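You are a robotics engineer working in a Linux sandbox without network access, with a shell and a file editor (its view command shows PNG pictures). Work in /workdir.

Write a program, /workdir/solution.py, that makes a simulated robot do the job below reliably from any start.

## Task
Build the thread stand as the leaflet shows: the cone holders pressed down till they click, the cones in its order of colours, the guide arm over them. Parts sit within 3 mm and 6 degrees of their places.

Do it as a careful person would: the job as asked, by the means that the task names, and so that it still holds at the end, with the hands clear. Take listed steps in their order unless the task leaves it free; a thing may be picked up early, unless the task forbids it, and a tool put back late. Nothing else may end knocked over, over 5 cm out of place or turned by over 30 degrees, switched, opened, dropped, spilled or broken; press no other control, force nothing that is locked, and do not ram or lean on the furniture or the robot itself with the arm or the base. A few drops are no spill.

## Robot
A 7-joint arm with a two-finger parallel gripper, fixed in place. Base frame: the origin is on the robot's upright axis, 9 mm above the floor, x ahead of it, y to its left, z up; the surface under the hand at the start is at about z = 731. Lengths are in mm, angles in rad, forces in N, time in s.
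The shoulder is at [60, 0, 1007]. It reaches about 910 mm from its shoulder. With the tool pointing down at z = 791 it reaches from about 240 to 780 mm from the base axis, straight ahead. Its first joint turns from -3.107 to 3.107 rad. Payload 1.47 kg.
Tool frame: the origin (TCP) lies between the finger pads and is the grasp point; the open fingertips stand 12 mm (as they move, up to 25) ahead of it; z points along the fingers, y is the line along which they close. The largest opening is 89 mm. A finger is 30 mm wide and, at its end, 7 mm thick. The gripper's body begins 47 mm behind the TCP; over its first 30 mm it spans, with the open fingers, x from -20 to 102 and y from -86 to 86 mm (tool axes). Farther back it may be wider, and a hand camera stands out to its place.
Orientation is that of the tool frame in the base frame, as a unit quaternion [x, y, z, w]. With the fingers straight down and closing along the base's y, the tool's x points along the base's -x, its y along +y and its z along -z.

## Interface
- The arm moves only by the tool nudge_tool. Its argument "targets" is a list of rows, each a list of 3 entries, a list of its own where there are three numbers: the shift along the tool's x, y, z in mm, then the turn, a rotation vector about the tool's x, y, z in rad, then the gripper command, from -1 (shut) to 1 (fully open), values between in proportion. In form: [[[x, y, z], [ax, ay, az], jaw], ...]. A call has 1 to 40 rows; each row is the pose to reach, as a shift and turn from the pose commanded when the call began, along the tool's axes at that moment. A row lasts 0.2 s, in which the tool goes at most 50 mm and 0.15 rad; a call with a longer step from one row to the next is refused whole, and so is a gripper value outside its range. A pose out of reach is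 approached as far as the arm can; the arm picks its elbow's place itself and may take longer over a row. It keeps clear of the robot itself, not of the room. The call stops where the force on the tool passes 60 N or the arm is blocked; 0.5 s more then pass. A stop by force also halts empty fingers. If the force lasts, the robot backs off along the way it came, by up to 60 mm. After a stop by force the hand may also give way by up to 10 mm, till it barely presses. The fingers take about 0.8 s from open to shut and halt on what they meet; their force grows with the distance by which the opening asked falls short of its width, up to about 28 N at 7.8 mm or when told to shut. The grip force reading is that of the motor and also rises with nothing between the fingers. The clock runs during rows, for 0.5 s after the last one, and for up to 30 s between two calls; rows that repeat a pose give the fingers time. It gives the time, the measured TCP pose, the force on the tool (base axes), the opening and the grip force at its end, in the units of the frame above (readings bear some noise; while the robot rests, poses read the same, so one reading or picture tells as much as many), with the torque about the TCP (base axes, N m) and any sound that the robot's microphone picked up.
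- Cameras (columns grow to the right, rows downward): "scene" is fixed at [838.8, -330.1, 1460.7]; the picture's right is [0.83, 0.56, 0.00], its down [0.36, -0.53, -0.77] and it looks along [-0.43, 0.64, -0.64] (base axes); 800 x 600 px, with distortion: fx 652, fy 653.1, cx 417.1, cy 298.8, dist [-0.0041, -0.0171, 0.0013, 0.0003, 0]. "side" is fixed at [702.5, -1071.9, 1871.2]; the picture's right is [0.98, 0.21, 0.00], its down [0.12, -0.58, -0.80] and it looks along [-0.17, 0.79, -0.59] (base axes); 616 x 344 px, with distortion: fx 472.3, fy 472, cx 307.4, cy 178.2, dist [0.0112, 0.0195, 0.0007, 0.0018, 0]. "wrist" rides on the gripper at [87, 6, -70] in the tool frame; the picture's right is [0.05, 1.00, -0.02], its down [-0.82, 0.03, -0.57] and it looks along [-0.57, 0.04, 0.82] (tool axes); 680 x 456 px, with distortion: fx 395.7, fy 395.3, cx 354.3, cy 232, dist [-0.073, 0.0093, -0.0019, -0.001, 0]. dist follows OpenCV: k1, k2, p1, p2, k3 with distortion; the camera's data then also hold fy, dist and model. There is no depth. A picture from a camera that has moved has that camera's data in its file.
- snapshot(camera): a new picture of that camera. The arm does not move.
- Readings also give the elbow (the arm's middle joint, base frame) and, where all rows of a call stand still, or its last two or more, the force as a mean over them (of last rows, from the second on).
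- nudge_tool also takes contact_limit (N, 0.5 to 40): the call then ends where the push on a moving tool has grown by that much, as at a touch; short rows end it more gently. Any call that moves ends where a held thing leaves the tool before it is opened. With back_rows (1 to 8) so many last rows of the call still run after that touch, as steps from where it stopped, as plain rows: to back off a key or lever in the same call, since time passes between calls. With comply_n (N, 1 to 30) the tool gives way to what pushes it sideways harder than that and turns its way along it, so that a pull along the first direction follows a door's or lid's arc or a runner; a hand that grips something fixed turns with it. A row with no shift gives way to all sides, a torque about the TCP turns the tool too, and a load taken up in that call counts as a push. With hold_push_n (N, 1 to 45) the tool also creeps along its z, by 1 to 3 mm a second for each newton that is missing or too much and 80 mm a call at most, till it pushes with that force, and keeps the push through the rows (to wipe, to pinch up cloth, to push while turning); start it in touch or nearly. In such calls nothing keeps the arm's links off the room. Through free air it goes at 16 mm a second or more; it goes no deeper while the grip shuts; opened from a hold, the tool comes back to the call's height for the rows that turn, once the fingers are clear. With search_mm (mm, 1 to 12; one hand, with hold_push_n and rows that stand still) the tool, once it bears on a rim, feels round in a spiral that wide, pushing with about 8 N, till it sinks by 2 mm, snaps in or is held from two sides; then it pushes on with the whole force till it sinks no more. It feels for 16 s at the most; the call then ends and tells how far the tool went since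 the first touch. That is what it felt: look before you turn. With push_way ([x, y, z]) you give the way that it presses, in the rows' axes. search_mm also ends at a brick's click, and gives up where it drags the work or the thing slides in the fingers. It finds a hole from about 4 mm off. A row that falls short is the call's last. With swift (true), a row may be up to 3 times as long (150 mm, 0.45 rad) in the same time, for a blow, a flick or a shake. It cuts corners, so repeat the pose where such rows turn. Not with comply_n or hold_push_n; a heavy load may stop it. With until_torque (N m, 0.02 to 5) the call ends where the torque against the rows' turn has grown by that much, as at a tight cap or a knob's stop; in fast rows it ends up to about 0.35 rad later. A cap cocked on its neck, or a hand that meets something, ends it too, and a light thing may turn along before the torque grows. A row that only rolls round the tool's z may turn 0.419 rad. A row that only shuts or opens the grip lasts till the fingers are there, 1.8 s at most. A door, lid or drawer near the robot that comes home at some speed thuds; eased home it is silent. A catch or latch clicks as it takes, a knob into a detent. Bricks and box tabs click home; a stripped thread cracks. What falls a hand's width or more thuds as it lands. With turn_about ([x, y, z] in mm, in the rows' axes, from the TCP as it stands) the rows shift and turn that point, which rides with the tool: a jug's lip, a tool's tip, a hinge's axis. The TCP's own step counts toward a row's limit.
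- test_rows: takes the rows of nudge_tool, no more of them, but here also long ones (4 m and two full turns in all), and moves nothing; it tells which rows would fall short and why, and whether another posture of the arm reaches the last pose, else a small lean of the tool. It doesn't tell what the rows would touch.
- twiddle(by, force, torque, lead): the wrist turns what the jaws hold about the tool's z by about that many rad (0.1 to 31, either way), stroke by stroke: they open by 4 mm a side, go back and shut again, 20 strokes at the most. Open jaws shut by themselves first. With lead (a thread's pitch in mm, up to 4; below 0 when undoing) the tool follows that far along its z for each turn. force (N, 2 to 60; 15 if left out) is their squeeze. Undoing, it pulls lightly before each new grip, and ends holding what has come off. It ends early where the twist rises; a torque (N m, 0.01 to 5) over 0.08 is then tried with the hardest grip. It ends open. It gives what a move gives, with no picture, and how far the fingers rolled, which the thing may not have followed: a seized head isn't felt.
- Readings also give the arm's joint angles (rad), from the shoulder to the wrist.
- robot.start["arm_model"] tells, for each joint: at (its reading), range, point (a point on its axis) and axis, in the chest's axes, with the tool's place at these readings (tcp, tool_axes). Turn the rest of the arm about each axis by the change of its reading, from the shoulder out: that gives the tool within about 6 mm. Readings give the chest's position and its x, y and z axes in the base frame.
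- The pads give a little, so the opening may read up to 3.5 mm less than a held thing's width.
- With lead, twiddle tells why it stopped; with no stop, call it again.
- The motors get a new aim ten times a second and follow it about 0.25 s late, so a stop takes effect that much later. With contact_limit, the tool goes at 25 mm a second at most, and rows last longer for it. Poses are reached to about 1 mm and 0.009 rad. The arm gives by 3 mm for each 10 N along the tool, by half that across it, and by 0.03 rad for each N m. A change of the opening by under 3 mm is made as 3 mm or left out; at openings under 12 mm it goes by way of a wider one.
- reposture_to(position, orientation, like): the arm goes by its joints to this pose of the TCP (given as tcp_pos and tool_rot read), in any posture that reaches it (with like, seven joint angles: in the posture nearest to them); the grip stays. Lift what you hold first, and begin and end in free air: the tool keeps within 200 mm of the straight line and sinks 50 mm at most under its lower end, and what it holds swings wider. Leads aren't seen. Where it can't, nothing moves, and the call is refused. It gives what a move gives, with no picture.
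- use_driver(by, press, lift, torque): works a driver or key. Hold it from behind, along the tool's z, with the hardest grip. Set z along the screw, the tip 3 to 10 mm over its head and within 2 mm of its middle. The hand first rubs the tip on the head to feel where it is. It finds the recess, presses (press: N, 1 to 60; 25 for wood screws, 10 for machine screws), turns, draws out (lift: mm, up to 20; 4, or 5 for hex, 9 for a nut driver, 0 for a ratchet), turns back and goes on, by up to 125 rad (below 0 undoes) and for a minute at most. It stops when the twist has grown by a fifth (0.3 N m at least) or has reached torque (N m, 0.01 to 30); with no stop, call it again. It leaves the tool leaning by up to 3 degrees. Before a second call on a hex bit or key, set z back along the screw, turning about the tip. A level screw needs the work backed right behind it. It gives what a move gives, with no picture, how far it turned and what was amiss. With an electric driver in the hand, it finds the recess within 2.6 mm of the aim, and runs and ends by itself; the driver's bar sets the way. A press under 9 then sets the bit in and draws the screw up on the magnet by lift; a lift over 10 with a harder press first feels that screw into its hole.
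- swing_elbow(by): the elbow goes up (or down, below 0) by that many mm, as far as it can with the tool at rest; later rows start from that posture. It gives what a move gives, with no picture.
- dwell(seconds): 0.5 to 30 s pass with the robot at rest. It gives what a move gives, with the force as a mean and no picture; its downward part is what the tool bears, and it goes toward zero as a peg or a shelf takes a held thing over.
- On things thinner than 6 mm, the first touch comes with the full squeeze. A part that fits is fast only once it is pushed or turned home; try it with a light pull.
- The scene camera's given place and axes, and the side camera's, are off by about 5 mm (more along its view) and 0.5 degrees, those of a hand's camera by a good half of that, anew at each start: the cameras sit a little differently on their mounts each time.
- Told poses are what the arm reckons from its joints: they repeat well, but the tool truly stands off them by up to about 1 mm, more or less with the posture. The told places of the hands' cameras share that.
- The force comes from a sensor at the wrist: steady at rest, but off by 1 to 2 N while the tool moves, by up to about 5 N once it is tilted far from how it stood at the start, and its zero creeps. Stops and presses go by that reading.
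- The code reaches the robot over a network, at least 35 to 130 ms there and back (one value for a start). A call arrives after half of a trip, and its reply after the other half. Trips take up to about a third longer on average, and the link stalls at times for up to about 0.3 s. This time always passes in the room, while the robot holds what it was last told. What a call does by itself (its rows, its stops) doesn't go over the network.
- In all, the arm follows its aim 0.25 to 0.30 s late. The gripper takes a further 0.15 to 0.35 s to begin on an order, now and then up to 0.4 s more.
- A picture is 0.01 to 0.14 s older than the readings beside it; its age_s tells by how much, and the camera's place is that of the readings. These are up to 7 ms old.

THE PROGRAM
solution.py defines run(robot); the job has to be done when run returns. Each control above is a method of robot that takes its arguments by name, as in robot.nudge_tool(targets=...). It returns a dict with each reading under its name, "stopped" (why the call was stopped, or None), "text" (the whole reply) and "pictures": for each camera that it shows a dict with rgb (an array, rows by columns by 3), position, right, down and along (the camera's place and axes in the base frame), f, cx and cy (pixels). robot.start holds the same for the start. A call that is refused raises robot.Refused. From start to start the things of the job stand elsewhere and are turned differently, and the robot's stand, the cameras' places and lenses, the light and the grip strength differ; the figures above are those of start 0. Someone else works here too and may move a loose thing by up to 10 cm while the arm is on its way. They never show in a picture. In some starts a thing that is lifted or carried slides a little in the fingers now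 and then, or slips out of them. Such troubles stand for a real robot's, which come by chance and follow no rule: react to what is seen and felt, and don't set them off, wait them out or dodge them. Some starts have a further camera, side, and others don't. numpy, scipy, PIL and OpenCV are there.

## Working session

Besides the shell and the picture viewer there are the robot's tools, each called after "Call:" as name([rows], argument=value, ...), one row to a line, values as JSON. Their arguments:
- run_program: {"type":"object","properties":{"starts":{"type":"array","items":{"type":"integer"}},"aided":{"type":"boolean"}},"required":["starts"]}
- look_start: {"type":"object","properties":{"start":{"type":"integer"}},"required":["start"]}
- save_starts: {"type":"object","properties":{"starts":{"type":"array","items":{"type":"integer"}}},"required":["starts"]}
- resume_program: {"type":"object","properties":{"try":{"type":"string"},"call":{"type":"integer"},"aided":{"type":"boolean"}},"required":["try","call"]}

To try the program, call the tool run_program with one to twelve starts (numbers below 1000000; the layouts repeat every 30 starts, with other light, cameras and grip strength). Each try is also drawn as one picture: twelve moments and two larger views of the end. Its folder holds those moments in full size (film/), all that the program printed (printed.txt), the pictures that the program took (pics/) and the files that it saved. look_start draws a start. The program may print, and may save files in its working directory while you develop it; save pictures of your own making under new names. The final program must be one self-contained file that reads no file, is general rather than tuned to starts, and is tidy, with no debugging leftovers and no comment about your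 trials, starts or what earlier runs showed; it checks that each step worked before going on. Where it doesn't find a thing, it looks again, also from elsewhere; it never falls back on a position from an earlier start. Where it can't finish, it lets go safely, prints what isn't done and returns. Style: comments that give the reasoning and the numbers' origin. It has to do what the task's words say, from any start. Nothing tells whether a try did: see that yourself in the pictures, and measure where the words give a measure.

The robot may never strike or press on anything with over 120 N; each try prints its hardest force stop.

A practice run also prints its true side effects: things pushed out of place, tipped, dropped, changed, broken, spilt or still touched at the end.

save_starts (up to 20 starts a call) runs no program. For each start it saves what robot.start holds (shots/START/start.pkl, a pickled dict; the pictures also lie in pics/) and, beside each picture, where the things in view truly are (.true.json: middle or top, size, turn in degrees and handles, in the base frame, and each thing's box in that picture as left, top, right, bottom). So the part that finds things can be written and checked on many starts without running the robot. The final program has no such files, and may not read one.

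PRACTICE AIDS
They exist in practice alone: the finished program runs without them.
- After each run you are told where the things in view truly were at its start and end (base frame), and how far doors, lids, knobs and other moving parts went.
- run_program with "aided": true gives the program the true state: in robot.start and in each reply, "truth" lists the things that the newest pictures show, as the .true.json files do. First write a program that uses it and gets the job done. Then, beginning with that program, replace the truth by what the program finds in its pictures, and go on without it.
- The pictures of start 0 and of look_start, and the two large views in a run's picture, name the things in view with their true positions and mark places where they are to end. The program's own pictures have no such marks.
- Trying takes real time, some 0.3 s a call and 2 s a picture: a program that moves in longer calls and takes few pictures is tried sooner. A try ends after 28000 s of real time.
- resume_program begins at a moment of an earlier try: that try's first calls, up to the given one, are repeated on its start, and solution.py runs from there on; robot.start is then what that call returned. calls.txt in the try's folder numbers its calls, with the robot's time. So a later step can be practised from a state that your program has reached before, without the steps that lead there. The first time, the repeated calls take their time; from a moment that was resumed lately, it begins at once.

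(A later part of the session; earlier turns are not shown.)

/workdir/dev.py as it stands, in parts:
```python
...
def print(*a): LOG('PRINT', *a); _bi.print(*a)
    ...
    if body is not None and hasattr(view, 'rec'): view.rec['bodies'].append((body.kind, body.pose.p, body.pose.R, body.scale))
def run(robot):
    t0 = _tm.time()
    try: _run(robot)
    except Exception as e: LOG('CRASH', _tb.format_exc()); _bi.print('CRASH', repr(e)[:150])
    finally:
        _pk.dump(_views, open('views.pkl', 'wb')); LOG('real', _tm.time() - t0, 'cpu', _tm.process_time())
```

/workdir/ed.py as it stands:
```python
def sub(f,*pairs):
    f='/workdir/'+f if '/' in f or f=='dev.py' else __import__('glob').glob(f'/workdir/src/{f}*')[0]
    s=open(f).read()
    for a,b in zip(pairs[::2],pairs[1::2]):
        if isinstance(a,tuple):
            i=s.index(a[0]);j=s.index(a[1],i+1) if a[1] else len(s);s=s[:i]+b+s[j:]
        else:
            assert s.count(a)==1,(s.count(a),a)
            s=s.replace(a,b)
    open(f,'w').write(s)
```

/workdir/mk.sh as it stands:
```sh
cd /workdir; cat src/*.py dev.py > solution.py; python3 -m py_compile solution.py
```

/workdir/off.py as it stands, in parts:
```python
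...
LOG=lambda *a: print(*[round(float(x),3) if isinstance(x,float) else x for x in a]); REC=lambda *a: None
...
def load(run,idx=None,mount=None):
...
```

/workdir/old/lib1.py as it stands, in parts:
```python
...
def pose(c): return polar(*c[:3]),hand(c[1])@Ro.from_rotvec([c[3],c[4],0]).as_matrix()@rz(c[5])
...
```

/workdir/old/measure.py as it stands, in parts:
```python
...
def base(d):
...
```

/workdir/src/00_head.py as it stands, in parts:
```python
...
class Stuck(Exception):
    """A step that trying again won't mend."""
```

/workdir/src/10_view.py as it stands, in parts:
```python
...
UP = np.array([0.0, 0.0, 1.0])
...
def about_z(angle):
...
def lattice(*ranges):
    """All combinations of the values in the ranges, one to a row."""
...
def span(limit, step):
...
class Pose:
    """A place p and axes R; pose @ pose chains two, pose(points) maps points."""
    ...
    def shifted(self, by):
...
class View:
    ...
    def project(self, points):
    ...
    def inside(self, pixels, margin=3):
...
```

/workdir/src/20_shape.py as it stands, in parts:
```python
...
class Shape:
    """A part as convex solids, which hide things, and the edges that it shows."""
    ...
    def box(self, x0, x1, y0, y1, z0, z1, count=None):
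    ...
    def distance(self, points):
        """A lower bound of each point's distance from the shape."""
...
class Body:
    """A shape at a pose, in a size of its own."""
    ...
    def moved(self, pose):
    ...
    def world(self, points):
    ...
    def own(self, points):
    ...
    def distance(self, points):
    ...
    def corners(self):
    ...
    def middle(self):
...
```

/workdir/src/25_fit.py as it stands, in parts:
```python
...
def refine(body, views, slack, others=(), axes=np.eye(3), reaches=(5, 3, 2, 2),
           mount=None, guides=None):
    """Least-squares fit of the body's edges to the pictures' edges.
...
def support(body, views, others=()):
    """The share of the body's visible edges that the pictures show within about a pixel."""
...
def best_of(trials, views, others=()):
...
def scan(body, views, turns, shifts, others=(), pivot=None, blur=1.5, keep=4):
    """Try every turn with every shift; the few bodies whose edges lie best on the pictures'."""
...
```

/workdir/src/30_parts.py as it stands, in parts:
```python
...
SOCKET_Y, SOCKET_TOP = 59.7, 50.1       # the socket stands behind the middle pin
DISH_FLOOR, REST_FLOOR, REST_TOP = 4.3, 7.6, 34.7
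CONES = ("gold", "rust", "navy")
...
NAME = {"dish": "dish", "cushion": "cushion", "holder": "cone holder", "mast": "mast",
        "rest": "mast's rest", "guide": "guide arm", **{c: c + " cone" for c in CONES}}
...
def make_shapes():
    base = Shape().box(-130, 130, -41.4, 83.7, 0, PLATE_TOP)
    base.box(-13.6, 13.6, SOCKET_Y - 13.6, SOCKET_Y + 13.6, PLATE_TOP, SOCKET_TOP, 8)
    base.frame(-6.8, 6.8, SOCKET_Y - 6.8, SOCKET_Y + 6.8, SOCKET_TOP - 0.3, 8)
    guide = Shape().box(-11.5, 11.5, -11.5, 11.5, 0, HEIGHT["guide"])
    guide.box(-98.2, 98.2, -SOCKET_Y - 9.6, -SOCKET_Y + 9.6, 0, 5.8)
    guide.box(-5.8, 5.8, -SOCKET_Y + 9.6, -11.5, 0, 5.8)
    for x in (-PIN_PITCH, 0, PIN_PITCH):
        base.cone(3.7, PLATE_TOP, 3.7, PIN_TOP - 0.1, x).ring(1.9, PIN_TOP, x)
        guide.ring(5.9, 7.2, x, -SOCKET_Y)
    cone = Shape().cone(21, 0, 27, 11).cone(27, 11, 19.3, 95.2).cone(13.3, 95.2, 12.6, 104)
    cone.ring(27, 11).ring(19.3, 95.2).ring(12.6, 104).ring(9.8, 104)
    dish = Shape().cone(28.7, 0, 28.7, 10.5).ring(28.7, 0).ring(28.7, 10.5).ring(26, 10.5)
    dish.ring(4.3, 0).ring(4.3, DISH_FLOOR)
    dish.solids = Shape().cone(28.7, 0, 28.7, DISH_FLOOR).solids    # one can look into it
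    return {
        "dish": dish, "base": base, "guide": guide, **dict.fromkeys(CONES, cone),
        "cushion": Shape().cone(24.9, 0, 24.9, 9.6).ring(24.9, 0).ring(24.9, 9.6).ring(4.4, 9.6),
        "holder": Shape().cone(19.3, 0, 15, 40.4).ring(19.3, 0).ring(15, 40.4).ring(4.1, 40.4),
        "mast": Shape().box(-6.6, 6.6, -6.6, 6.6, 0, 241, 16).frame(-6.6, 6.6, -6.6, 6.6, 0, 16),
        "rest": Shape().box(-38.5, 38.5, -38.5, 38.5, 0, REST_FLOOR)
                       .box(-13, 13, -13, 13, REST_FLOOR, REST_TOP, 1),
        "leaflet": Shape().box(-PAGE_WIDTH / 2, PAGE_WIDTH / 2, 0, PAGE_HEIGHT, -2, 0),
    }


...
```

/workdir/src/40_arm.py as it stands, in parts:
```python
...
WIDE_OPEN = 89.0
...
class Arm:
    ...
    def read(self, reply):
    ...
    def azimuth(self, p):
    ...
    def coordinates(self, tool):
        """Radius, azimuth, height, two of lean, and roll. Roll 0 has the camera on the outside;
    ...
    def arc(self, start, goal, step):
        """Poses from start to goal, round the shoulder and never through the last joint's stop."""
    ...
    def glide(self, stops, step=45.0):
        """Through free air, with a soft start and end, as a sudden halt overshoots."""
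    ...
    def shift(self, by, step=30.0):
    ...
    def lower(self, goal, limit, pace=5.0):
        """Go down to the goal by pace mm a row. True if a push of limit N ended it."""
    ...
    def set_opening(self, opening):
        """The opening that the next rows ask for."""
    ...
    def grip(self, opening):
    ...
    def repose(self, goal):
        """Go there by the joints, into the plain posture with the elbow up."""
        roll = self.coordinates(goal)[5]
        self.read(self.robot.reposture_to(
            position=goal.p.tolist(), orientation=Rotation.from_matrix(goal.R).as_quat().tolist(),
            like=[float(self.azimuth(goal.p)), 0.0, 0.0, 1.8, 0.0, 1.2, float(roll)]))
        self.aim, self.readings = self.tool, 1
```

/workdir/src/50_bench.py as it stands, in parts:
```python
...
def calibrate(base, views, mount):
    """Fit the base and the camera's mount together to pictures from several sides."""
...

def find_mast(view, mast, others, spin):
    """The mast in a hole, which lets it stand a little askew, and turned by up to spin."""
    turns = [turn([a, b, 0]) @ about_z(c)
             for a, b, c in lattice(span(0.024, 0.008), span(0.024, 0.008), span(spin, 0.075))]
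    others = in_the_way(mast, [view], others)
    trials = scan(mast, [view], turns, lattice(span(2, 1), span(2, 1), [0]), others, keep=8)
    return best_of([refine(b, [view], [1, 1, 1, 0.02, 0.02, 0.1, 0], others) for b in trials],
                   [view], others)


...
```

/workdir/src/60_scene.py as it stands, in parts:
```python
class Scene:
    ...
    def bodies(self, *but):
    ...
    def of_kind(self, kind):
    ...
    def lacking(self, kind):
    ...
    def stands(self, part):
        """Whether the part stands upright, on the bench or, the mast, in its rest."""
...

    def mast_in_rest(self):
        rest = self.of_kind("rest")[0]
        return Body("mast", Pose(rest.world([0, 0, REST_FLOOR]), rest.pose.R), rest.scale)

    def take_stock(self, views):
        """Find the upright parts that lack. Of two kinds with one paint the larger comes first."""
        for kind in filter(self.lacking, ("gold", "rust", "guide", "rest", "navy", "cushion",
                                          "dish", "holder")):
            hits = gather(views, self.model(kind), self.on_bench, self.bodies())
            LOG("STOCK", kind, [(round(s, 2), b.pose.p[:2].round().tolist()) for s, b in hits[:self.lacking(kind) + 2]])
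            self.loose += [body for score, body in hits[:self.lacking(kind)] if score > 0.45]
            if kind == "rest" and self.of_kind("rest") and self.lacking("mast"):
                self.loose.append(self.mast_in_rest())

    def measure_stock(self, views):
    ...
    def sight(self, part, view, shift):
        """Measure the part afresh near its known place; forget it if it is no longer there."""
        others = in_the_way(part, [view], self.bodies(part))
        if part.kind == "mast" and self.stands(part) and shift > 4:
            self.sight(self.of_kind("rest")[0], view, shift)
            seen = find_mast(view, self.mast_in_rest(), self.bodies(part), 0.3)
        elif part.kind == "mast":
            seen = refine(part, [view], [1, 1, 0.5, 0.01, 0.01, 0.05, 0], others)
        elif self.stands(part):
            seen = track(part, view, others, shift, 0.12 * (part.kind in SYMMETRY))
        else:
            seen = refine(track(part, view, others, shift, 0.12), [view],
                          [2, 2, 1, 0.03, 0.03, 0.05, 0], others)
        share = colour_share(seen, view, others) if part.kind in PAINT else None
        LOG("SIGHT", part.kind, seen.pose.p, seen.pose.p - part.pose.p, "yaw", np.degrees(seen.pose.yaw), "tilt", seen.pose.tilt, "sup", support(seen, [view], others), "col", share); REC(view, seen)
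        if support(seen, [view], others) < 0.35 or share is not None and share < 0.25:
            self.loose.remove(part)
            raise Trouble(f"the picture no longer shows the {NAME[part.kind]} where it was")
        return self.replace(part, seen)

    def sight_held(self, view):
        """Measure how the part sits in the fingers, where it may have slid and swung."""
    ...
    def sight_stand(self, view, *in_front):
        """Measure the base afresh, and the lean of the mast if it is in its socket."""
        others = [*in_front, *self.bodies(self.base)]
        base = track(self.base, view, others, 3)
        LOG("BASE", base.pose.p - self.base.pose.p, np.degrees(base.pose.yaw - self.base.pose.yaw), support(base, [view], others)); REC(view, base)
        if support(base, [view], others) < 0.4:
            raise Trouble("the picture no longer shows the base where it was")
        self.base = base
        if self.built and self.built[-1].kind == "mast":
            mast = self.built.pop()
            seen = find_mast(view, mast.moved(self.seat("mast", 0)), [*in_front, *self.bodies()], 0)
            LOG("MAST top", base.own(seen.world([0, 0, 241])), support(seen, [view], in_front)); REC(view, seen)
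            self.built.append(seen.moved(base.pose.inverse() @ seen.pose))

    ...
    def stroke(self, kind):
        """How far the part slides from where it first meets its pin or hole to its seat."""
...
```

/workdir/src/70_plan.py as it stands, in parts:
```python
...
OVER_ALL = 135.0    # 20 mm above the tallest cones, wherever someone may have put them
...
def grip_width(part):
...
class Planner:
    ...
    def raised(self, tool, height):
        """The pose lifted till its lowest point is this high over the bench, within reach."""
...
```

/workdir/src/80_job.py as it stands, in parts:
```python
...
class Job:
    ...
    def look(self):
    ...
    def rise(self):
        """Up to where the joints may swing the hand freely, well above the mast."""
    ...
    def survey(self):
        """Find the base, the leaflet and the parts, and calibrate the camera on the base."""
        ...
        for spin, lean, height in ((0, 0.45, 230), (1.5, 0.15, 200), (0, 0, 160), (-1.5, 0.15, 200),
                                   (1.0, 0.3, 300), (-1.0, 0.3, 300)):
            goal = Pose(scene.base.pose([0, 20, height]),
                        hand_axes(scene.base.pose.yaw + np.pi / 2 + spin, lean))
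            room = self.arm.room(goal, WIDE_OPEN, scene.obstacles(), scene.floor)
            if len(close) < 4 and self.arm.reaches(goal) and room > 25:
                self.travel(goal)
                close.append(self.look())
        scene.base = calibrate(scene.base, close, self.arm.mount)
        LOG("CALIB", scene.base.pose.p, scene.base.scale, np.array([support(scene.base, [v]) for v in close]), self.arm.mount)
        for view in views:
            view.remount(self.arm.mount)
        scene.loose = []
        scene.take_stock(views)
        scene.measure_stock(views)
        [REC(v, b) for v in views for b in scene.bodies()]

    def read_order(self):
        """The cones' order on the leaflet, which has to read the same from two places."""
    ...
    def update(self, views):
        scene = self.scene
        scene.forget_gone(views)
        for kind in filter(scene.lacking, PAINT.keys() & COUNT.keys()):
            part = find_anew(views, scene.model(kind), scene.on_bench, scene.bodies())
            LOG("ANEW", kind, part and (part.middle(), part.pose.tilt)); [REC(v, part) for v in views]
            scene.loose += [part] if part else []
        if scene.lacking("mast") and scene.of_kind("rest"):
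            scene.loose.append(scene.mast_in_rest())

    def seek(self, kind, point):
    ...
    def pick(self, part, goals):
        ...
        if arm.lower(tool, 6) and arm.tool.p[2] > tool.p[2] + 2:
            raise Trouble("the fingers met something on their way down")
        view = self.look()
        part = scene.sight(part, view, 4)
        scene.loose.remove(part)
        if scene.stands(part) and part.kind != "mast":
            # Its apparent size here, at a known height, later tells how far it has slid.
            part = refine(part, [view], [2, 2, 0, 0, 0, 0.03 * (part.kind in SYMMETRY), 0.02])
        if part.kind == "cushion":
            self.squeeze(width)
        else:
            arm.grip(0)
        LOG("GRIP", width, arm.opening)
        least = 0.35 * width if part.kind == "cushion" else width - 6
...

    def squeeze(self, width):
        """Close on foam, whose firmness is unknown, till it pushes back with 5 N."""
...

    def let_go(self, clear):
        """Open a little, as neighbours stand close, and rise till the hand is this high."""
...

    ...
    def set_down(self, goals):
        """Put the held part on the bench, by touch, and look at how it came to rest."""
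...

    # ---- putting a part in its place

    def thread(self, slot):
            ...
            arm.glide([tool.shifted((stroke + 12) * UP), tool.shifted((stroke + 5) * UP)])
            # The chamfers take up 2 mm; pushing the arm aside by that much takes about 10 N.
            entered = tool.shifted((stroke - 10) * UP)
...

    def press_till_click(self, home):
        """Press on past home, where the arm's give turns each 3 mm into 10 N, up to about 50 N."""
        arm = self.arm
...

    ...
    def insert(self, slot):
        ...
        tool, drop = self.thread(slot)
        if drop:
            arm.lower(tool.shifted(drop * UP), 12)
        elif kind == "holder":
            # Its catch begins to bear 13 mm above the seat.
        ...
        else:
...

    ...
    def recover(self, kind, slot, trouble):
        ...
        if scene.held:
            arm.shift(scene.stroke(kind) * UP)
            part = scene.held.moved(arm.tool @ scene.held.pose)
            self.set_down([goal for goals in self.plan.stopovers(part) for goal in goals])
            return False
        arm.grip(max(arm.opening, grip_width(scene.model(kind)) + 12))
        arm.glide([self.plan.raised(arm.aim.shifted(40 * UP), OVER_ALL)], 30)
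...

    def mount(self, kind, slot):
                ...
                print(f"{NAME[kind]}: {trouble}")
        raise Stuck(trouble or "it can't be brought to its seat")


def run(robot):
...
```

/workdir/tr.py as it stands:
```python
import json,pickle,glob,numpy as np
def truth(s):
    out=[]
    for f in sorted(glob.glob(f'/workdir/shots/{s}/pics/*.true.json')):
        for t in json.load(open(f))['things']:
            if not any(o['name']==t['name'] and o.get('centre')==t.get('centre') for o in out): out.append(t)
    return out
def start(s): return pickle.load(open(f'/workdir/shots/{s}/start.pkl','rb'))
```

```bash
cd /workdir && python3 - <<'EOF'
from ed import sub
sub('40', ("        roll = self.coordinates(goal)[5]\n        self.read(self.robot.reposture_to(",None),
'''        like = [float(self.azimuth(goal.p)), 0.0, 0.0, 1.8, 0.0, 1.2, self.coordinates(goal)[5].item()]
        try:
            self.read(self.robot.reposture_to(position=goal.p.tolist(), like=like,
                                              orientation=Rotation.from_matrix(goal.R).as_quat().tolist()))
            self.aim, self.readings = self.tool, 1
        except self.robot.Refused:
            self.glide(self.arc(self.aim, goal, 40))


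''')
sub('50', 'def find_mast(view, mast, others, spin):\n    """The mast in a hole, which lets it stand a little askew, and turned by up to spin."""',
'''def find_standing_mast(views, rest, reach, others):
    """The mast within this reach of its rest: in the socket, on the plate or on the bench."""
    mast = Body("mast", rest.pose, rest.scale)
    shifts = lattice(span(reach, 2), span(reach, 2), [0])
    shifts[np.abs(rest.own(rest.pose.p + shifts)).max(axis=1) < REST_HALF, 2] = REST_FLOOR * rest.scale
    views = [v for v in views if v.inside(v.project(mast.middle()))]
    # It mirrors the bench, so only its edges show it.
    trials = scan(mast, views, [about_z(a) for a in span(0.65, 0.26)], shifts, keep=6)
    mast = best_of([refine(b, views, [2, 2, 0, 0.02, 0.02, 0.2, 0], others) for b in trials],
                   views, others)
    LOG("STANDING", mast.pose.p, mast.pose.p - rest.pose.p, np.degrees(mast.pose.yaw), mast.pose.tilt, support(mast, views, others))
    return mast if support(mast, views, others) > 0.4 else None


def track_mast(view, mast, others, spin):
    """The mast near this pose: a little askew, as a hole lets it be, and turned by up to spin."""
    mast = mast.moved(Pose(mast.pose.p, about_z(mast.pose.yaw)))''')
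sub('30', "DISH_FLOOR, REST_FLOOR, REST_TOP = 4.3, 7.6, 34.7", "DISH_FLOOR = 4.3\nREST_HALF, REST_FLOOR, REST_TOP = 38.5, 7.6, 34.7",
 "Shape().box(-38.5, 38.5, -38.5, 38.5, 0, REST_FLOOR)", "Shape().box(-REST_HALF, REST_HALF, -REST_HALF, REST_HALF, 0, REST_FLOOR)")
sub('60', ("    def mast_in_rest(self):","    def take_stock"), '''    def add_mast(self, views):
        for rest, reach in itertools.product(self.of_kind("rest"), (44, 130)):
            if self.lacking("mast") and any(v.inside(v.project(rest.world(120 * UP))) for v in views):
                self.loose += filter(None, [find_standing_mast(views, rest, reach, self.bodies())])

''',
'''            if kind == "rest" and self.of_kind("rest") and self.lacking("mast"):
                self.loose.append(self.mast_in_rest())
''', '''            if kind == "rest":
                self.add_mast(views)
''',
'''        if part.kind == "mast" and self.stands(part) and shift > 4:
            self.sight(self.of_kind("rest")[0], view, shift)
            seen = find_mast(view, self.mast_in_rest(), self.bodies(part), 0.3)
''','''        if part.kind == "mast" and self.stands(part) and shift > 4:
            seen = track_mast(view, part, others, 0.15)
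''',
"        if support(seen, [view], others) < 0.35 or share is not None and share < 0.25:\n            self.loose.remove(part)",
"        # From close by, a millimetre's error in height already changes its apparent size.\n        sized = refine(seen, [view], [1, 1, 0, 0, 0, 0, 0.02], others)\n        if support(sized, [view], others) < 0.35 or share is not None and share < 0.25:\n            self.loose.remove(part)",
"seen = find_mast(view, mast.moved(","seen = track_mast(view, mast.moved(")
sub('80', '''        if scene.lacking("mast") and scene.of_kind("rest"):
            scene.loose.append(scene.mast_in_rest())
''','''        scene.add_mast(views)
''',
"        scene.base = calibrate(scene.base, close, self.arm.mount)\n",
"        # The far pictures tell the base's size from its distance.\n        far = [v for v in views if v.inside(v.project(scene.base.corners())).mean() > 0.7]\n        scene.base = calibrate(scene.base, close + far, self.arm.mount)\n",
'''        if part.kind == "cushion":
            self.squeeze(width)
        else:
            arm.grip(0)
''','''        arm.grip(0)
''',
("    def squeeze(self, width):","    def let_go"),"",
'''            # The chamfers take up 2 mm;''','''            if kind == "cushion":
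                if self.ease_on(tool.shifted(stroke * UP)):
                    return tool, drop
                continue
            # The chamfers take up 2 mm;''',
"    def press_till_click(self, home):", '''    def ease_on(self, tip):
        """Get a cushion over its pin, from the pose in which it meets the tip; True if it went.

        Squeezed, its hole is too narrow, and out of a light grip it creeps in a few seconds. So
        the grip eases only here, as the pin takes over.
        """
        arm, scene = self.arm, self.scene
        pin_top = (tip @ scene.held.pose).p[2]
        arm.lower(tip.shifted(0.5 * UP), 4, 1.0)
        arm.set_opening(grip_width(scene.held) - 5)
        for depth in (5, 10, 16):
            # Foam that springs back loses touch with the pads for a moment.
            with contextlib.suppress(Lost):
                arm.lower(tip.shifted(-depth * UP), 12, 1.0)
        with contextlib.suppress(Trouble):     # if it isn't in the fingers, it has slid down
            if scene.sight_held(self.look()).pose.p[2] > pin_top - 4:
                LOG("RIM cushion")
                arm.grip(0)
                arm.shift(15 * UP)
                return False
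        return True

    def press_till_click(self, home):''',
'''        if drop:
            arm.lower(tool.shifted(drop * UP), 12)
''','''        if drop or kind == "cushion":
            with contextlib.suppress(Lost):     # the pin guides it from here on
                arm.lower(tool.shifted(drop * UP), 12)
''',
'''        """Press on past home, where the arm's give turns each 3 mm into 10 N, up to about 50 N."""''',
'''        """Aim deeper and deeper; the arm's give turns that into a push of up to about 55 N."""''',
("def run(robot):",None),'''    def withdraw(self):
        """Leave the hand empty, open and well above the bench."""
        arm, scene = self.arm, self.scene
        with contextlib.suppress(Trouble, arm.robot.Refused):
            if scene and scene.held:
                self.put_aside()
        with contextlib.suppress(Trouble, arm.robot.Refused):
            arm.grip(min(arm.opening + 25, WIDE_OPEN))
            self.rise()


def run(robot):
    job = Job(robot)
    slots = (-1, 0, 1)
    steps = [(kind, slot) for kind in ("dish", "cushion", "holder") for slot in slots]
    steps += list(zip(CONES, slots)) + [("mast", 0), ("guide", 0)]
    try:
        job.survey()
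        steps[9:12] = zip(job.read_order(), slots)
        while steps:
            LOG("=====", *steps[0])
            job.mount(*steps[0])
            steps.pop(0)
        print("The thread stand is built.")
    except (Trouble, Stuck, robot.Refused) as error:
        print(f"Stopped: {error}. Not mounted: {', '.join(NAME[kind] for kind, _ in steps)}.")
    job.withdraw()
''',
'''        raise Stuck(trouble or "it can't be brought to its seat")

''','''        raise Stuck(trouble or "it can't be brought to its seat")
''',
'''            arm.shift(scene.stroke(kind) * UP)
            part = scene.held.moved(arm.tool @ scene.held.pose)
            self.set_down([goal for goals in self.plan.stopovers(part) for goal in goals])
            return False
''','''            self.put_aside()
            return False
''',
"    # ---- putting a part in its place", '''    def put_aside(self):
        """Draw the held part off any pin that it may be on, and put it on the bench."""
        arm, held = self.arm, self.scene.held
        arm.glide([self.plan.raised(arm.aim.shifted(30 * UP), OVER_ALL)], 30)
        stopovers = self.plan.stopovers(held.moved(arm.tool @ held.pose))
        self.set_down([goal for goals in stopovers for goal in goals])

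    # ---- putting a part in its place''')
EOF
sh mk.sh; cat > t4.py <<'EOF'
from off import *
for run in ['011_start20','014_start10','014_start23','014_start9']:
    st=int(run.split('start')[1]);m=[t for t in truth(st) if t['name']=='square mast'][0];print(m['centre'],m['yaw']%90)
    for mount in (np.zeros(6),None):
        V=load(run,range(5),mount);B=V[0].bodies
        if not B: continue
        t=time.time();find_standing_mast(V,[b for b in B if b.kind=='rest'][0],44,[b for b in B if b.kind!='mast']);print(time.time()-t)
t=time.time();r=[b for b in B if b.kind=='rest'][0];find_standing_mast(V,r,130,[b for b in B if b.kind!='mast']);print(time.time()-t)
find_standing_mast(V,r.moved(r.pose.shifted([0,200,0])),130,[b for b in B if b.kind!='mast'])
EOF
python3 t4.py 2>&1 | tail -30 | cut -c1-200
```

```text
[632.0, 243.0, 875.0] 35.0
STANDING [628.82 242.47 758.74] [-1.6  -3.13  7.44] 37.992 0.006 0.651
1.0278148651123047
STANDING [630.99 244.4  758.74] [ 0.58 -1.19  7.44] 34.756 0.006 0.719
0.9622201919555664
[699.0, 447.0, 867.0] 31.0
STANDING [692.97 444.7  740.54] [ 17.8  -13.87   8.02] 24.325 0.005 0.73
0.2876558303833008
STANDING [698.6  446.5  740.54] [ 23.43 -12.07   8.02] 25.319 0.003 0.719
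0.26569199562072754
[709.0, 100.0, 880.0] 64.0
STANDING [710.58 101.34 759.13] [ 9.51 28.05  7.71] 62.365 0.016 0.616
0.7109134197235107
STANDING [709.03 100.09 759.13] [ 7.96 26.8   7.71] 65.728 0.007 0.729
0.6941757202148438
[447.0, -426.0, 872.0] 75.0
STANDING [ 444.93 -426.68  752.06] [-5.7   1.79  7.67] 77.554 0.005 0.637
0.7166914939880371
STANDING [ 448.66 -428.18  752.06] [-1.97  0.28  7.67] 74.514 0.005 0.572
0.7034821510314941
STANDING [ 448.66 -428.18  752.06] [-1.97  0.28  7.67] 74.514 0.005 0.572
4.479269742965698
STANDING [ 417.51 -200.3   752.06] [-33.12  28.17   7.67] 69.818 0.006 0.378
```

```bash
cd /workdir && python3 - <<'EOF'
from ed import sub
sub('50',"if support(mast, views, others) > 0.4 else None","if support(mast, views, others) > 0.45 else None","lattice(span(2, 1), span(2, 1), [0]), others, keep=8)","lattice(span(4, 1), span(4, 1), [0]), others, keep=8)")
EOF
sh mk.sh
```

```text
(no output)
```

Call:
run_program(starts=[39,50,6,18,25,11])

```text
start 39: the program ran to its end; ended at 64 s after 37 calls; force stops 0; side effects: none; picture: runs/017_start39/film.png
truly, at the start (base frame, mm): spool dish middle [589.0, 172.0, 749.0], turned 135.0 degrees; spool cushion middle [663.0, 211.0, 749.0], turned 157.0 degrees; gold topstitch cone middle [312.0, -418.0, 796.0], turned 30.0 degrees; spool dish middle [720.0, 280.0, 749.0], turned -131.0 degrees; spool cushion middle [427.0, -97.0, 749.0], turned -28.0 degrees; rust topstitch cone middle [583.0, -377.0, 796.0], turned 58.0 degrees; spool dish middle [486.0, -21.0, 749.0], turned -149.0 degrees; spool cushion middle [871.0, 192.0, 749.0], turned 78.0 degrees; navy topstitch cone middle [396.0, -204.0, 796.0], turned 55.0 degrees; square mast middle [447.0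, -426.0, 872.0], turned 165.0 degrees; thread guide arm middle [679.0, 16.0, 759.0], turned -16.0 degrees; cone holder middle [218.0, -375.0, 764.0], turned -146.0 degrees; cone holder middle [545.0, -562.0, 764.0], turned -103.0 degrees; cone holder middle [327.0, -286.0, 764.0], turned -123.0 degrees; thread stand base middle [529.0, -219.0, 789.0], turned -122.0 degrees
truly, at the end (base frame, mm): spool dish middle [589.0, 172.0, 749.0], turned 135.0 degrees; spool cushion middle [663.0, 211.0, 749.0], turned 157.0 degrees; gold topstitch cone middle [312.0, -418.0, 796.0], turned 30.0 degrees; spool dish middle [720.0, 280.0, 749.0], turned -131.0 degrees; spool cushion middle [427.0, -97.0, 749.0], turned -28.0 degrees; rust topstitch cone middle [583.0, -377.0, 796.0], turned 58.0 degrees; spool dish middle [486.0, -21.0, 749.0], turned -149.0 degrees; spool cushion middle [871.0, 192.0, 749.0], turned 78.0 degrees; navy topstitch cone middle [396.0, -204.0, 796.0], turned 55.0 degrees; square mast middle [447.0, -426.0, 872.0], turned 165.0 degrees; thread guide arm middle [679.0, 16.0, 759.0], turned -16.0 degrees; cone holder middle [218.0, -375.0, 764.0], turned -146.0 degrees; cone holder middle [545.0, -562.0, 764.0], turned -103.0 degrees; cone holder middle [327.0, -286.0, 764.0], turned -123.0 degrees; thread stand base middle [529.0, -219.0, 789.0], turned -122.0 degrees; thread stand leaflet middle [820.0, -388.0, 876.0], turned -126.0 degrees
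Stopped: the cones' order can't be read from the leaflet. Not mounted: dish, dish, dish, cushion, cushion, cushion, cone holder, cone holder, cone holder, gold cone, rust cone, navy cone, mast, guide arm.

start 50: the program ran to its end; ended at 404 s after 228 calls; force stops 0; side effects: none; picture: runs/017_start50/film.png
truly, at the start (base frame, mm): spool dish middle [315.0, 315.0, 755.0], turned 149.0 degrees; spool cushion middle [70.0, 669.0, 754.0], turned 19.0 degrees; gold topstitch cone middle [413.0, 283.0, 801.0], turned 15.0 degrees; spool dish middle [299.0, 586.0, 755.0], turned 46.0 degrees; spool cushion middle [462.0, 525.0, 754.0], turned 179.0 degrees; rust topstitch cone middle [891.0, 180.0, 801.0], turned -98.0 degrees; spool dish middle [242.0, 437.0, 755.0], turned -95.0 degrees; spool cushion middle [218.0, 523.0, 754.0], turned -133.0 degrees; navy topstitch cone middle [539.0, 81.0, 801.0], turned 30.0 degrees; square mast middle [632.0, 243.0, 875.0], turned 125.0 degrees; thread guide arm middle [182.0, 706.0, 764.0], turned 133.0 degrees; cone holder middle [778.0, 227.0, 770.0], turned 3.0 degrees; cone holder middle [596.0, 24.0, 770.0], turned -65.0 degrees; cone holder middle [510.0, 190.0, 770.0], turned 140.0 degrees
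truly, at the end (base frame, mm): spool dish middle [538.0, 323.0, 768.0], turned 116.0 degrees; spool cushion middle [538.0, 323.0, 771.0], turned -58.0 degrees; gold topstitch cone middle [413.0, 283.0, 801.0], turned 15.0 degrees; spool dish middle [386.0, 398.0, 768.0], turned -48.0 degrees; spool cushion middle [386.0, 399.0, 771.0], turned 111.0 degrees; rust topstitch cone middle [891.0, 180.0, 801.0], turned -98.0 degrees; spool dish middle [462.0, 361.0, 768.0], turned -165.0 degrees; spool cushion middle [462.0, 361.0, 771.0], turned 125.0 degrees; navy topstitch cone middle [539.0, 81.0, 801.0], turned 30.0 degrees; square mast middle [632.0, 243.0, 875.0], turned 125.0 degrees; thread guide arm middle [182.0, 706.0, 764.0], turned 133.0 degrees; cone holder middle [462.0, 360.0, 796.0], turned -90.0 degrees; cone holder middle [596.0, 24.0, 770.0], turned -65.0 degrees; cone holder middle [385.0, 398.0, 796.0], turned 42.0 degrees
cone holder: the picture no longer shows the cone holder where it was
cone holder: it lies where the hand can't take it
cone holder: it lies where the hand can't take it
cone holder: it lies where the hand can't take it
cone holder: it lies where the hand can't take it
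cone holder: it lies where the hand can't take it
cone holder: it lies where the hand can't take it
cone holder: it lies where the hand can't take it
cone holder: it lies where the hand can't take it
cone holder: it lies where the hand can't take it
cone holder: it lies where the hand can't take it
Stopped: it lies where the hand can't take it. Not mounted: cone holder, gold cone, rust cone, navy cone, mast, guide arm.

start 6: the program ran to its end; ended at 88 s after 32 calls; force stops 0; side effects: none; picture: runs/017_start6/film.png
truly, at the start (base frame, mm): spool dish middle [599.0, 192.0, 744.0], turned 78.0 degrees; spool cushion middle [458.0, 397.0, 743.0], turned 49.0 degrees; gold topstitch cone middle [359.0, -62.0, 793.0], turned -130.0 degrees; spool dish middle [364.0, 300.0, 744.0], turned 29.0 degrees; spool cushion middle [261.0, 424.0, 743.0], turned 68.0 degrees; rust topstitch cone middle [390.0, -200.0, 793.0], turned 164.0 degrees; spool dish middle [350.0, 497.0, 744.0], turned -178.0 degrees; spool cushion middle [291.0, 184.0, 743.0], turned -19.0 degrees; navy topstitch cone middle [389.0, -278.0, 793.0], turned 13.0 degrees; square mast middle [499.0, -164.0, 874.0], turned -169.0 degrees; thread guide arm middle [552.0, 411.0, 754.0], turned -92.0 degrees; cone holder middle [598.0, 18.0, 759.0], turned 19.0 degrees; cone holder middle [648.0, -168.0, 759.0], turned 164.0 degrees; cone holder middle [375.0, -403.0, 759.0], turned -159.0 degrees; mast rest middle [522.0, -154.0, 756.0], turned -85.0 degrees
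truly, at the end (base frame, mm): spool dish middle [599.0, 192.0, 744.0], turned 78.0 degrees; spool cushion middle [458.0, 397.0, 743.0], turned 49.0 degrees; gold topstitch cone middle [359.0, -62.0, 793.0], turned -130.0 degrees; spool dish middle [364.0, 300.0, 744.0], turned 29.0 degrees; spool cushion middle [261.0, 424.0, 743.0], turned 68.0 degrees; rust topstitch cone middle [390.0, -200.0, 793.0], turned 164.0 degrees; spool dish middle [350.0, 497.0, 744.0], turned -178.0 degrees; spool cushion middle [291.0, 184.0, 743.0], turned -19.0 degrees; navy topstitch cone middle [389.0, -278.0, 793.0], turned 13.0 degrees; square mast middle [499.0, -164.0, 874.0], turned -169.0 degrees; thread guide arm middle [552.0, 411.0, 754.0], turned -92.0 degrees; cone holder middle [598.0, 18.0, 759.0], turned 19.0 degrees; cone holder middle [648.0, -168.0, 759.0], turned 164.0 degrees; cone holder middle [375.0, -403.0, 759.0], turned -159.0 degrees
Stopped: the pictures don't show the base, the leaflet and the mast. Not mounted: dish, dish, dish, cushion, cushion, cushion, cone holder, cone holder, cone holder, gold cone, rust cone, navy cone, mast, guide arm.

start 18: the program ran to its end; ended at 614 s after 308 calls; force stops 0; side effects: none; picture: runs/017_start18/film.png
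truly, at the start (base frame, mm): spool dish middle [421.0, 548.0, 741.0], turned -155.0 degrees; spool cushion middle [287.0, 364.0, 741.0], turned -147.0 degrees; gold topstitch cone middle [799.0, 82.0, 786.0], turned 106.0 degrees; spool dish middle [81.0, 709.0, 741.0], turned -42.0 degrees; spool cushion middle [143.0, 377.0, 741.0], turned -127.0 degrees; rust topstitch cone middle [490.0, 102.0, 786.0], turned -83.0 degrees; spool dish middle [241.0, 508.0, 741.0], turned -16.0 degrees; spool cushion middle [367.0, 232.0, 741.0], turned 138.0 degrees; navy topstitch cone middle [688.0, 197.0, 786.0], turned 90.0 degrees; square mast middle [676.0, 323.0, 860.0], turned 158.0 degrees; thread guide arm middle [247.0, 658.0, 751.0], turned 146.0 degrees; cone holder middle [815.0, 335.0, 756.0], turned -54.0 degrees; cone holder middle [705.0, 12.0, 756.0], turned 153.0 degrees; cone holder middle [457.0, 166.0, 756.0], turned -46.0 degrees; thread stand base middle [424.0, 391.0, 780.0], turned -40.0 degrees; mast rest middle [697.0, 316.0, 753.0], turned -29.0 degrees
truly, at the end (base frame, mm): spool dish middle [413.0, 379.0, 754.0], turned 107.0 degrees; spool cushion middle [476.0, 323.0, 758.0], turned -47.0 degrees; gold topstitch cone middle [351.0, 433.0, 812.0], turned 60.0 degrees; spool dish middle [349.0, 433.0, 754.0], turned -171.0 degrees; spool cushion middle [349.0, 433.0, 758.0], turned 110.0 degrees; rust topstitch cone middle [414.0, 379.0, 812.0], turned -136.0 degrees; spool dish middle [476.0, 324.0, 754.0], turned -126.0 degrees; spool cushion middle [414.0, 378.0, 758.0], turned 50.0 degrees; navy topstitch cone middle [477.0, 324.0, 812.0], turned 32.0 degrees; square mast middle [449.0, 420.0, 865.0], turned 50.0 degrees; thread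 guide arm middle [429.0, 397.0, 970.0], turned -40.0 degrees; cone holder middle [477.0, 324.0, 782.0], turned -151.0 degrees; cone holder middle [349.0, 432.0, 782.0], turned 113.0 degrees; cone holder middle [413.0, 378.0, 782.0], turned -169.0 degrees; thread stand base middle [426.0, 394.0, 780.0], turned -40.0 degrees; thread stand leaflet middle [559.0, 696.0, 869.0], turned -50.0 degrees
cone holder: it bears on something instead of sliding on
The thread stand is built.

start 25: the program ran to its end; ended at 654 s after 314 calls; force stops 0; side effects: none; picture: runs/017_start25/film.png
truly, at the start (base frame, mm): spool dish middle [498.0, 530.0, 740.0], turned 91.0 degrees; spool cushion middle [109.0, 507.0, 739.0], turned -55.0 degrees; gold topstitch cone middle [683.0, -60.0, 786.0], turned 43.0 degrees; spool dish middle [101.0, 649.0, 740.0], turned -22.0 degrees; spool cushion middle [282.0, 311.0, 739.0], turned -145.0 degrees; rust topstitch cone middle [585.0, 58.0, 786.0], turned 55.0 degrees; spool dish middle [220.0, 450.0, 740.0], turned 114.0 degrees; spool cushion middle [319.0, 441.0, 739.0], turned 1.0 degrees; navy topstitch cone middle [619.0, 367.0, 786.0], turned 28.0 degrees; square mast middle [696.0, 153.0, 862.0], turned -73.0 degrees; thread guide arm middle [273.0, 617.0, 749.0], turned -32.0 degrees; cone holder middle [459.0, 87.0, 754.0], turned 98.0 degrees; cone holder middle [823.0, 170.0, 754.0], turned -166.0 degrees; cone holder middle [836.0, 63.0, 754.0], turned -101.0 degrees; thread stand base middle [484.0, 330.0, 779.0], turned -95.0 degrees; mast rest middle [713.0, 135.0, 752.0], turned -56.0 degrees
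truly, at the end (base frame, mm): spool dish middle [455.0, 246.0, 753.0], turned -100.0 degrees; spool cushion middle [470.0, 419.0, 756.0], turned 135.0 degrees; gold topstitch cone middle [472.0, 418.0, 813.0], turned -48.0 degrees; spool dish middle [470.0, 418.0, 753.0], turned 157.0 degrees; spool cushion middle [455.0, 245.0, 756.0], turned 58.0 degrees; rust topstitch cone middle [464.0, 331.0, 813.0], turned -47.0 degrees; spool dish middle [463.0, 332.0, 753.0], turned -52.0 degrees; spool cushion middle [463.0, 331.0, 756.0], turned -150.0 degrees; navy topstitch cone middle [456.0, 245.0, 813.0], turned -100.0 degrees; square mast middle [520.0, 327.0, 868.0], turned 175.0 degrees; thread guide arm middle [489.0, 330.0, 977.0], turned -95.0 degrees; cone holder middle [470.0, 418.0, 781.0], turned -26.0 degrees; cone holder middle [455.0, 246.0, 781.0], turned 38.0 degrees; cone holder middle [463.0, 332.0, 781.0], turned 155.0 degrees; thread stand base middle [484.0, 330.0, 779.0], turned -95.0 degrees; thread stand leaflet middle [653.0, 615.0, 867.0], turned -53.0 degrees
cone holder: it bears on something instead of sliding on
The thread stand is built.

start 11: the program ran to its end; ended at 684 s after 349 calls; force stops 0; side effects: none; picture: runs/017_start11/film.png
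truly, at the start (base frame, mm): spool dish middle [401.0, 33.0, 738.0], turned -69.0 degrees; spool cushion middle [429.0, 235.0, 738.0], turned 88.0 degrees; gold topstitch cone middle [460.0, -463.0, 788.0], turned -147.0 degrees; spool dish middle [410.0, 317.0, 738.0], turned 27.0 degrees; spool cushion middle [412.0, 138.0, 738.0], turned 52.0 degrees; rust topstitch cone middle [739.0, -203.0, 788.0], turned -133.0 degrees; spool dish middle [523.0, 220.0, 738.0], turned -138.0 degrees; spool cushion middle [610.0, 452.0, 738.0], turned -129.0 degrees; navy topstitch cone middle [433.0, -262.0, 788.0], turned 65.0 degrees; square mast middle [544.0, -303.0, 870.0], turned -105.0 degrees; thread guide arm middle [687.0, 157.0, 749.0], turned 101.0 degrees; cone holder middle [405.0, -91.0, 754.0], turned -82.0 degrees; cone holder middle [677.0, -347.0, 754.0], turned -41.0 degrees; cone holder middle [435.0, -378.0, 754.0], turned 160.0 degrees; thread stand base middle [551.0, -56.0, 781.0], turned -112.0 degrees
truly, at the end (base frame, mm): spool dish middle [531.0, -47.0, 753.0], turned 173.0 degrees; spool cushion middle [531.0, -48.0, 756.0], turned -61.0 degrees; gold topstitch cone middle [566.0, 40.0, 817.0], turned 150.0 degrees; spool dish middle [496.0, -134.0, 753.0], turned -144.0 degrees; spool cushion middle [495.0, -134.0, 756.0], turned -82.0 degrees; rust topstitch cone middle [530.0, -49.0, 817.0], turned 135.0 degrees; spool dish middle [564.0, 40.0, 753.0], turned 84.0 degrees; spool cushion middle [564.0, 39.0, 756.0], turned 83.0 degrees; navy topstitch cone middle [497.0, -135.0, 817.0], turned -10.0 degrees; square mast middle [599.0, -18.0, 773.0], turned 165.0 degrees; thread guide arm middle [465.0, 20.0, 779.0], turned -105.0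 degrees; cone holder middle [565.0, 39.0, 784.0], turned 167.0 degrees; cone holder middle [496.0, -134.0, 783.0], turned -48.0 degrees; cone holder middle [530.0, -47.0, 783.0], turned 79.0 degrees
guide arm: the picture doesn't show it in its place
guide arm: it lies where the hand can't take it
guide arm: it lies where the hand can't take it
guide arm: it lies where the hand can't take it
guide arm: it lies where the hand can't take it
guide arm: it lies where the hand can't take it
guide arm: it lies where the hand can't take it
guide arm: it lies where the hand can't take it
guide arm: it lies where the hand can't take it
guide arm: it lies where the hand can't take it
Stopped: it lies where the hand can't take it. Not mounted: guide arm.
```

```bash
cd /workdir && grep -E "ORDER|CALIB" runs/017_start39/log.txt | cut -c1-170; grep -E "STOCK (rest|gold)|STANDING|CRASH" runs/017_start6/log.txt | cut -c1-170; echo; grep -nE "SIGHT|ANEW|anew|VIEW|PRINT" runs/017_start50/log.txt | awk -F: '$1>400' | sed 's/  */ /g' | cut -c1-140 | sed -n '1,32p'; echo;  awk '/===== mast/{p=1} p' runs/017_start11/log.txt | sed 's/  */ /g' | cut -c1-150 | grep -v ROUTE | head -60
```

```text
CALIB [ 510.73 -207.38  744.6 ] 1.002 [0.82 0.78 0.78 0.78] [ 2.34 -0.91 -4.85  0.   -0.   -0.  ]
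ORDER None
ORDER None
ORDER None
ORDER None
ORDER None
STOCK gold []
STOCK rest [(0.48, [605.0, 190.0]), (0.47, [357.0, 505.0]), (0.45, [361.0, 312.0])]
STANDING [598.98 163.45 756.69] [ -5.56 -26.78   7.95] 65.63 0.007 0.222
STANDING [694.01 231.14 748.74] [89.48 40.91  0.  ] 52.666 0.001 0.356
STOCK gold []
STOCK rest [(0.48, [607.0, 194.0]), (0.47, [357.0, 504.0]), (0.45, [361.0, 313.0])]
STANDING [596.42 225.52 758.33] [-10.45  31.79   7.94] 42.758 0.007 0.204
STANDING [694.19 223.71 750.39] [87.32 29.98  0.  ] 42.723 0.005 0.289
STOCK gold []
STOCK rest [(0.49, [604.0, 189.0]), (0.47, [357.0, 504.0]), (0.45, [361.0, 312.0])]
STANDING [581.14 169.39 757.4 ] [-23.06 -19.15   7.95] 99.71 0.012 0.2
STANDING [694.45 227.   749.44] [90.26 38.47  0.  ] 112.051 0.002 0.277

401:PRINT cone holder: it lies where the hand can't take it
406: VIEW 60 look_round<seek<recover<mount
409: VIEW 61 look_round<seek<recover<mount
410:PRINT cone holder: it lies where the hand can't take it
415: VIEW 62 look_round<seek<recover<mount
419: VIEW 63 look_round<seek<recover<mount
420:PRINT cone holder: it lies where the hand can't take it
426: VIEW 64 look_round<seek<recover<mount
430: VIEW 65 look_round<seek<recover<mount
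431:PRINT cone holder: it lies where the hand can't take it
436: VIEW 66 look_round<seek<recover<mount
440: VIEW 67 look_round<seek<recover<mount
441:PRINT cone holder: it lies where the hand can't take it
442:PRINT Stopped: it lies where the hand can't take it. Not mounted: cone holder, gold cone, rust cone, navy cone, mast, guide arm.

===== mast 0
 477.9 glide<travel<pick<mount [ 543.1 -302.4 1069.7] F [0.2 0. 0. ] op 88.8 0.2 q3 -0.3 
 VIEW 62 pick<mount
SIGHT mast [ 548.41 -304.74 741.27] [ 4.09 -1.89 -0.53] yaw 75.622 tilt 0.02 sup 0.652 col None
GRASP mast [570.96 -0.56 984.76 0. 0. -0.31] 0.154
 480.0 glide<travel<pick<mount [ 544.1 -302.8 1039.9] F [-0.2 -0.1 0.1] op 31.7 0.1 q3 -0.3 
 483.1 lower<pick<mount [ 543.4 -302.6 984.1] F [-0.1 0.1 -0.1] op 31.7 0.0 q3 -0.3 
 VIEW 63 pick<mount
SIGHT mast [ 548.45 -304.52 740.94] [ 0.04 0.22 -0.32] yaw 76.128 tilt 0.023 sup 0.814 col None
 485.0 grip<pick<mount [ 543.6 -302.7 985. ] F [ 0.1 -0.1 0.1] op 14.5 28.1 q3 -0.3 
GRIP 14.143 14.5
 491.3 glide<travel<thread<insert<mou [ 589.5 -69.5 1052.5] F [-0.1 0.1 -1.8] op 14.5 27.9 q3 -0.3 
 VIEW 64 thread<insert<mount
HELD [ 11.64 -0.52 242.39] [ 6.56 -0.52 -0.88] [0.16 0.93 0.11] 0.73
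BASE [0.72 0.64 0. ] -0.277 0.702
 493.4 glide<thread<insert<mount [ 591. -67.2 1034.7] F [-0.2 -0.2 -1.7] op 14.5 27.8 q3 -0.3 
 495.6 lower<thread<insert<mount [ 591.6 -67.8 1032.4] F [ 0.1 -0.2 0.1] op 14.5 28.7 q3 -0.3 stopped in row 8: the force on the tool changed by a
RIM 2.41
 497.2 glide<shift<thread<insert<moun [ 591.4 -67.6 1047.3] F [-0.1 0. -1.6] op 14.5 27.8 q3 -0.3 
 499.2 glide<travel<thread<insert<mou [ 591.3 -67.3 1052.1] F [ 0.1 -0.1 -1.5] op 14.5 27.9 q3 -0.3 
 VIEW 65 thread<insert<mount
HELD [ 19.24 0.49 240.41] [ 7.61 1.01 -1.98] [-0.11 1.1 0.12] 0.721
BASE [-0.16 -0.81 0. ] 0.133 0.78
 501.3 glide<thread<insert<mount [ 592.9 -65.8 1033.3] F [-0.1 0. -1.6] op 14.5 27.9 q3 -0.3 
 503.3 lower<thread<insert<mount [ 593.4 -65.9 1032.5] F [ 0. -0.3 0.2] op 14.5 27.8 q3 -0.3 stopped in row 7: the force on the tool changed by a
RIM 4.048
 504.9 glide<shift<thread<insert<moun [ 593. -65.6 1047.6] F [ 0.1 -0.1 -1.5] op 14.5 27.7 q3 -0.3 
 506.9 glide<travel<thread<insert<mou [ 593.3 -65.8 1050.6] F [ 0. -0.1 -1.5] op 14.5 27.7 q3 -0.3 
 VIEW 66 thread<insert<mount
HELD [ 15.71 0.36 241.2 ] [-3.54 -0.13 0.8 ] [ 0.01 -0.56 0.08] 0.595
BASE [-0.22 0.25 0. ] -0.189 0.773
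 509.0 glide<thread<insert<mount [ 592.4 -66.7 1033.5] F [-0.3 -0.1 -1.5] op 14.5 27.8 q3 -0.3 
 511.0 lower<thread<insert<mount [ 592.3 -67.2 1032.5] F [-0.2 0. 0.2] op 14.5 28.0 q3 -0.3 stopped in row 7: the force on the tool changed by a
RIM 3.486
 512.6 glide<shift<thread<insert<moun [ 592.2 -66.8 1047.9] F [ 0.1 -0.1 -1.6] op 14.5 28.3 q3 -0.3 
 514.6 glide<travel<thread<insert<mou [ 592.3 -67.3 1050.8] F [ 0.2 -0.1 -1.6] op 14.5 27.7 q3 -0.3 
 VIEW 67 thread<insert<mount
HELD [ 21.78 0.89 239.54] [ 6.07 0.53 -1.66] [-0.06 0.85 0.14] 0.762
BASE [0.09 0.05 0. ] 0.08 0.743
 516.6 glide<thread<insert<mount [ 593.7 -65.2 1032.7] F [-0.1 -0.2 -1.7] op 14.5 28.2 q3 -0.3 
 519.2 lower<thread<insert<mount [ 593.6 -64.3 1017. ] F [ 0.1 0.1 -1.4] op 14.5 27.9 q3 -0.3 
 520.8 lower<insert<mount [593.3 -63.5 993.9] F [ 0.3 1.2 -1.5] op 14.5 28.3 q3 -0.3 
 miss [-0.24 0.91 -1.05]
 523.6 lower<insert<mount [594.2 -64.3 990.9] F [0.1 0.9 0.3] op 14.5 28.1 q3 -0.3 stopped in row 11: the force on the tool changed by 
OVER SEAT [0.66 0.11 3.95] 0
 525.2 grip<let_go<insert<mount [592.8 -64.5 991. ] F [-0.1 -0.1 -0.1] op 26.1 0.0 q3 -0.3 
 527.2 glide<let_go<insert<mount [ 593. -65. 1060.3] F [-0.3 -0.3 -0.1] op 26.1 0.1 q3 -0.3 
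 VIEW 68 is_seated<mount
PLACED mast [ 2.89 6.19 -0.92] 0.376 0.794 None
===== guide 0
 535.6 glide<travel<pick<mount [655.5 150.6 892.9] F [-0.3 -0.2 -0.1] op 88.8 0.1 q3 0.3 
 VIEW 69 pick<mount
SIGHT guide [656.24 151.68 733.65] [1.01 0.63 0. ] yaw 101.344 tilt 0.0 sup 0.759 col 0.892
GRASP guide [615.21 0.25 767.12 0. 0. -1.52] 0.76
 537.8 glide<travel<pick<mount [656. 151.4 805.1] F [-0.1 -0.3 -0.1] op 41.9 0.0 q3 0.2 
 540.0 lower<pick<mount [656.2 152.3 767. ] F [-0.3 -0.1 -0.2] op 41.9 0.1 q3 0.2 
 VIEW 70 pick<mount
SIGHT guide [655.66 152.83 733.65] [-0.58 1.14 0. ] yaw 100.515 tilt 0.0 sup 0.641 col 0.889
 542.0 grip<pick<mount [656.2 152.2 767.4] F [-0.9 0.1 1.1] op 24.8 27.5 q3 0.2 
GRIP 24.644 24.8
```

```bash
cd /workdir && awk '/===== guide/{p=1} p' runs/017_start11/log.txt | sed 's/  */ /g' | cut -c1-130 | grep -v ROUTE | sed -n '12,32p'; python3 off.py 017_start11 "[63,64,67,68,71,72]" 3 600
```

```text
 550.9 glide<travel<thread<insert<mou [ 597.7 -56.4 1076.8] F [-0.1 -0.1 -1.2] op 24.8 28.2 q3 -0.2 
 552.7 glide<travel<thread<insert<mou [ 590.8 -69.5 1060. ] F [ 0. 0. -0.8] op 24.8 28.6 q3 -0.3 
 VIEW 71 thread<insert<mount
HELD [ 0.07 -0.14 33.68] [-0.09 -0.14 0.45] [-0.3 -0.18 -0.07] 0.851
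BASE [ 0.18 -0.07 0. ] -0.164 0.772
MAST top [ -3.06 59.88 252.93] 0.508
 555.0 glide<thread<insert<mount [ 592. -67.1 1043.5] F [ 0.2 -0.3 -0.8] op 24.8 28.5 q3 -0.3 
 557.8 lower<thread<insert<mount [ 591.7 -67.1 1028.4] F [-0.1 -0.1 -1. ] op 24.8 28.2 q3 -0.3 
 558.8 lower<insert<mount [ 591.9 -67. 1026.3] F [0.2 0.3 6.2] op 24.8 27.7 q3 -0.3 
 miss [0.33 0.29 5.68]
 562.4 lower<insert<mount [ 594.1 -64.9 1014.5] F [ 0.5 2.6 13.3] op 24.8 27.9 q3 -0.3 
 miss [ 2.53 2.39 11.88]
OVER SEAT [2.53 2.39 1.88] 0
 564.4 grip<let_go<insert<mount [ 593.7 -64.8 1013.9] F [-0.3 -0.1 -0.3] op 36.3 0.1 q3 -0.3 
 566.4 glide<let_go<insert<mount [ 591.4 -67.1 1066.2] F [ 0. -0.1 -0.5] op 36.3 0.2 q3 -0.3 {'heard': 'thud'} 
 VIEW 72 is_seated<mount
PLACED guide [-4.53 -0.94 -2.94] 1.307 0.266 0.118
PRINT guide arm: the picture doesn't show it in its place
 567.8 grip<recover<mount [ 591.4 -67.1 1066. ] F [-0.2 0. -0.7] op 36.3 0.1 q3 -0.3 
 569.6 glide<recover<mount [ 591.3 -66.9 1105.9] F [-0.1 -0.1 -0.4] op 36.3 0.1 q3 -0.3 
 VIEW 73 is_seated<recover<mount
```

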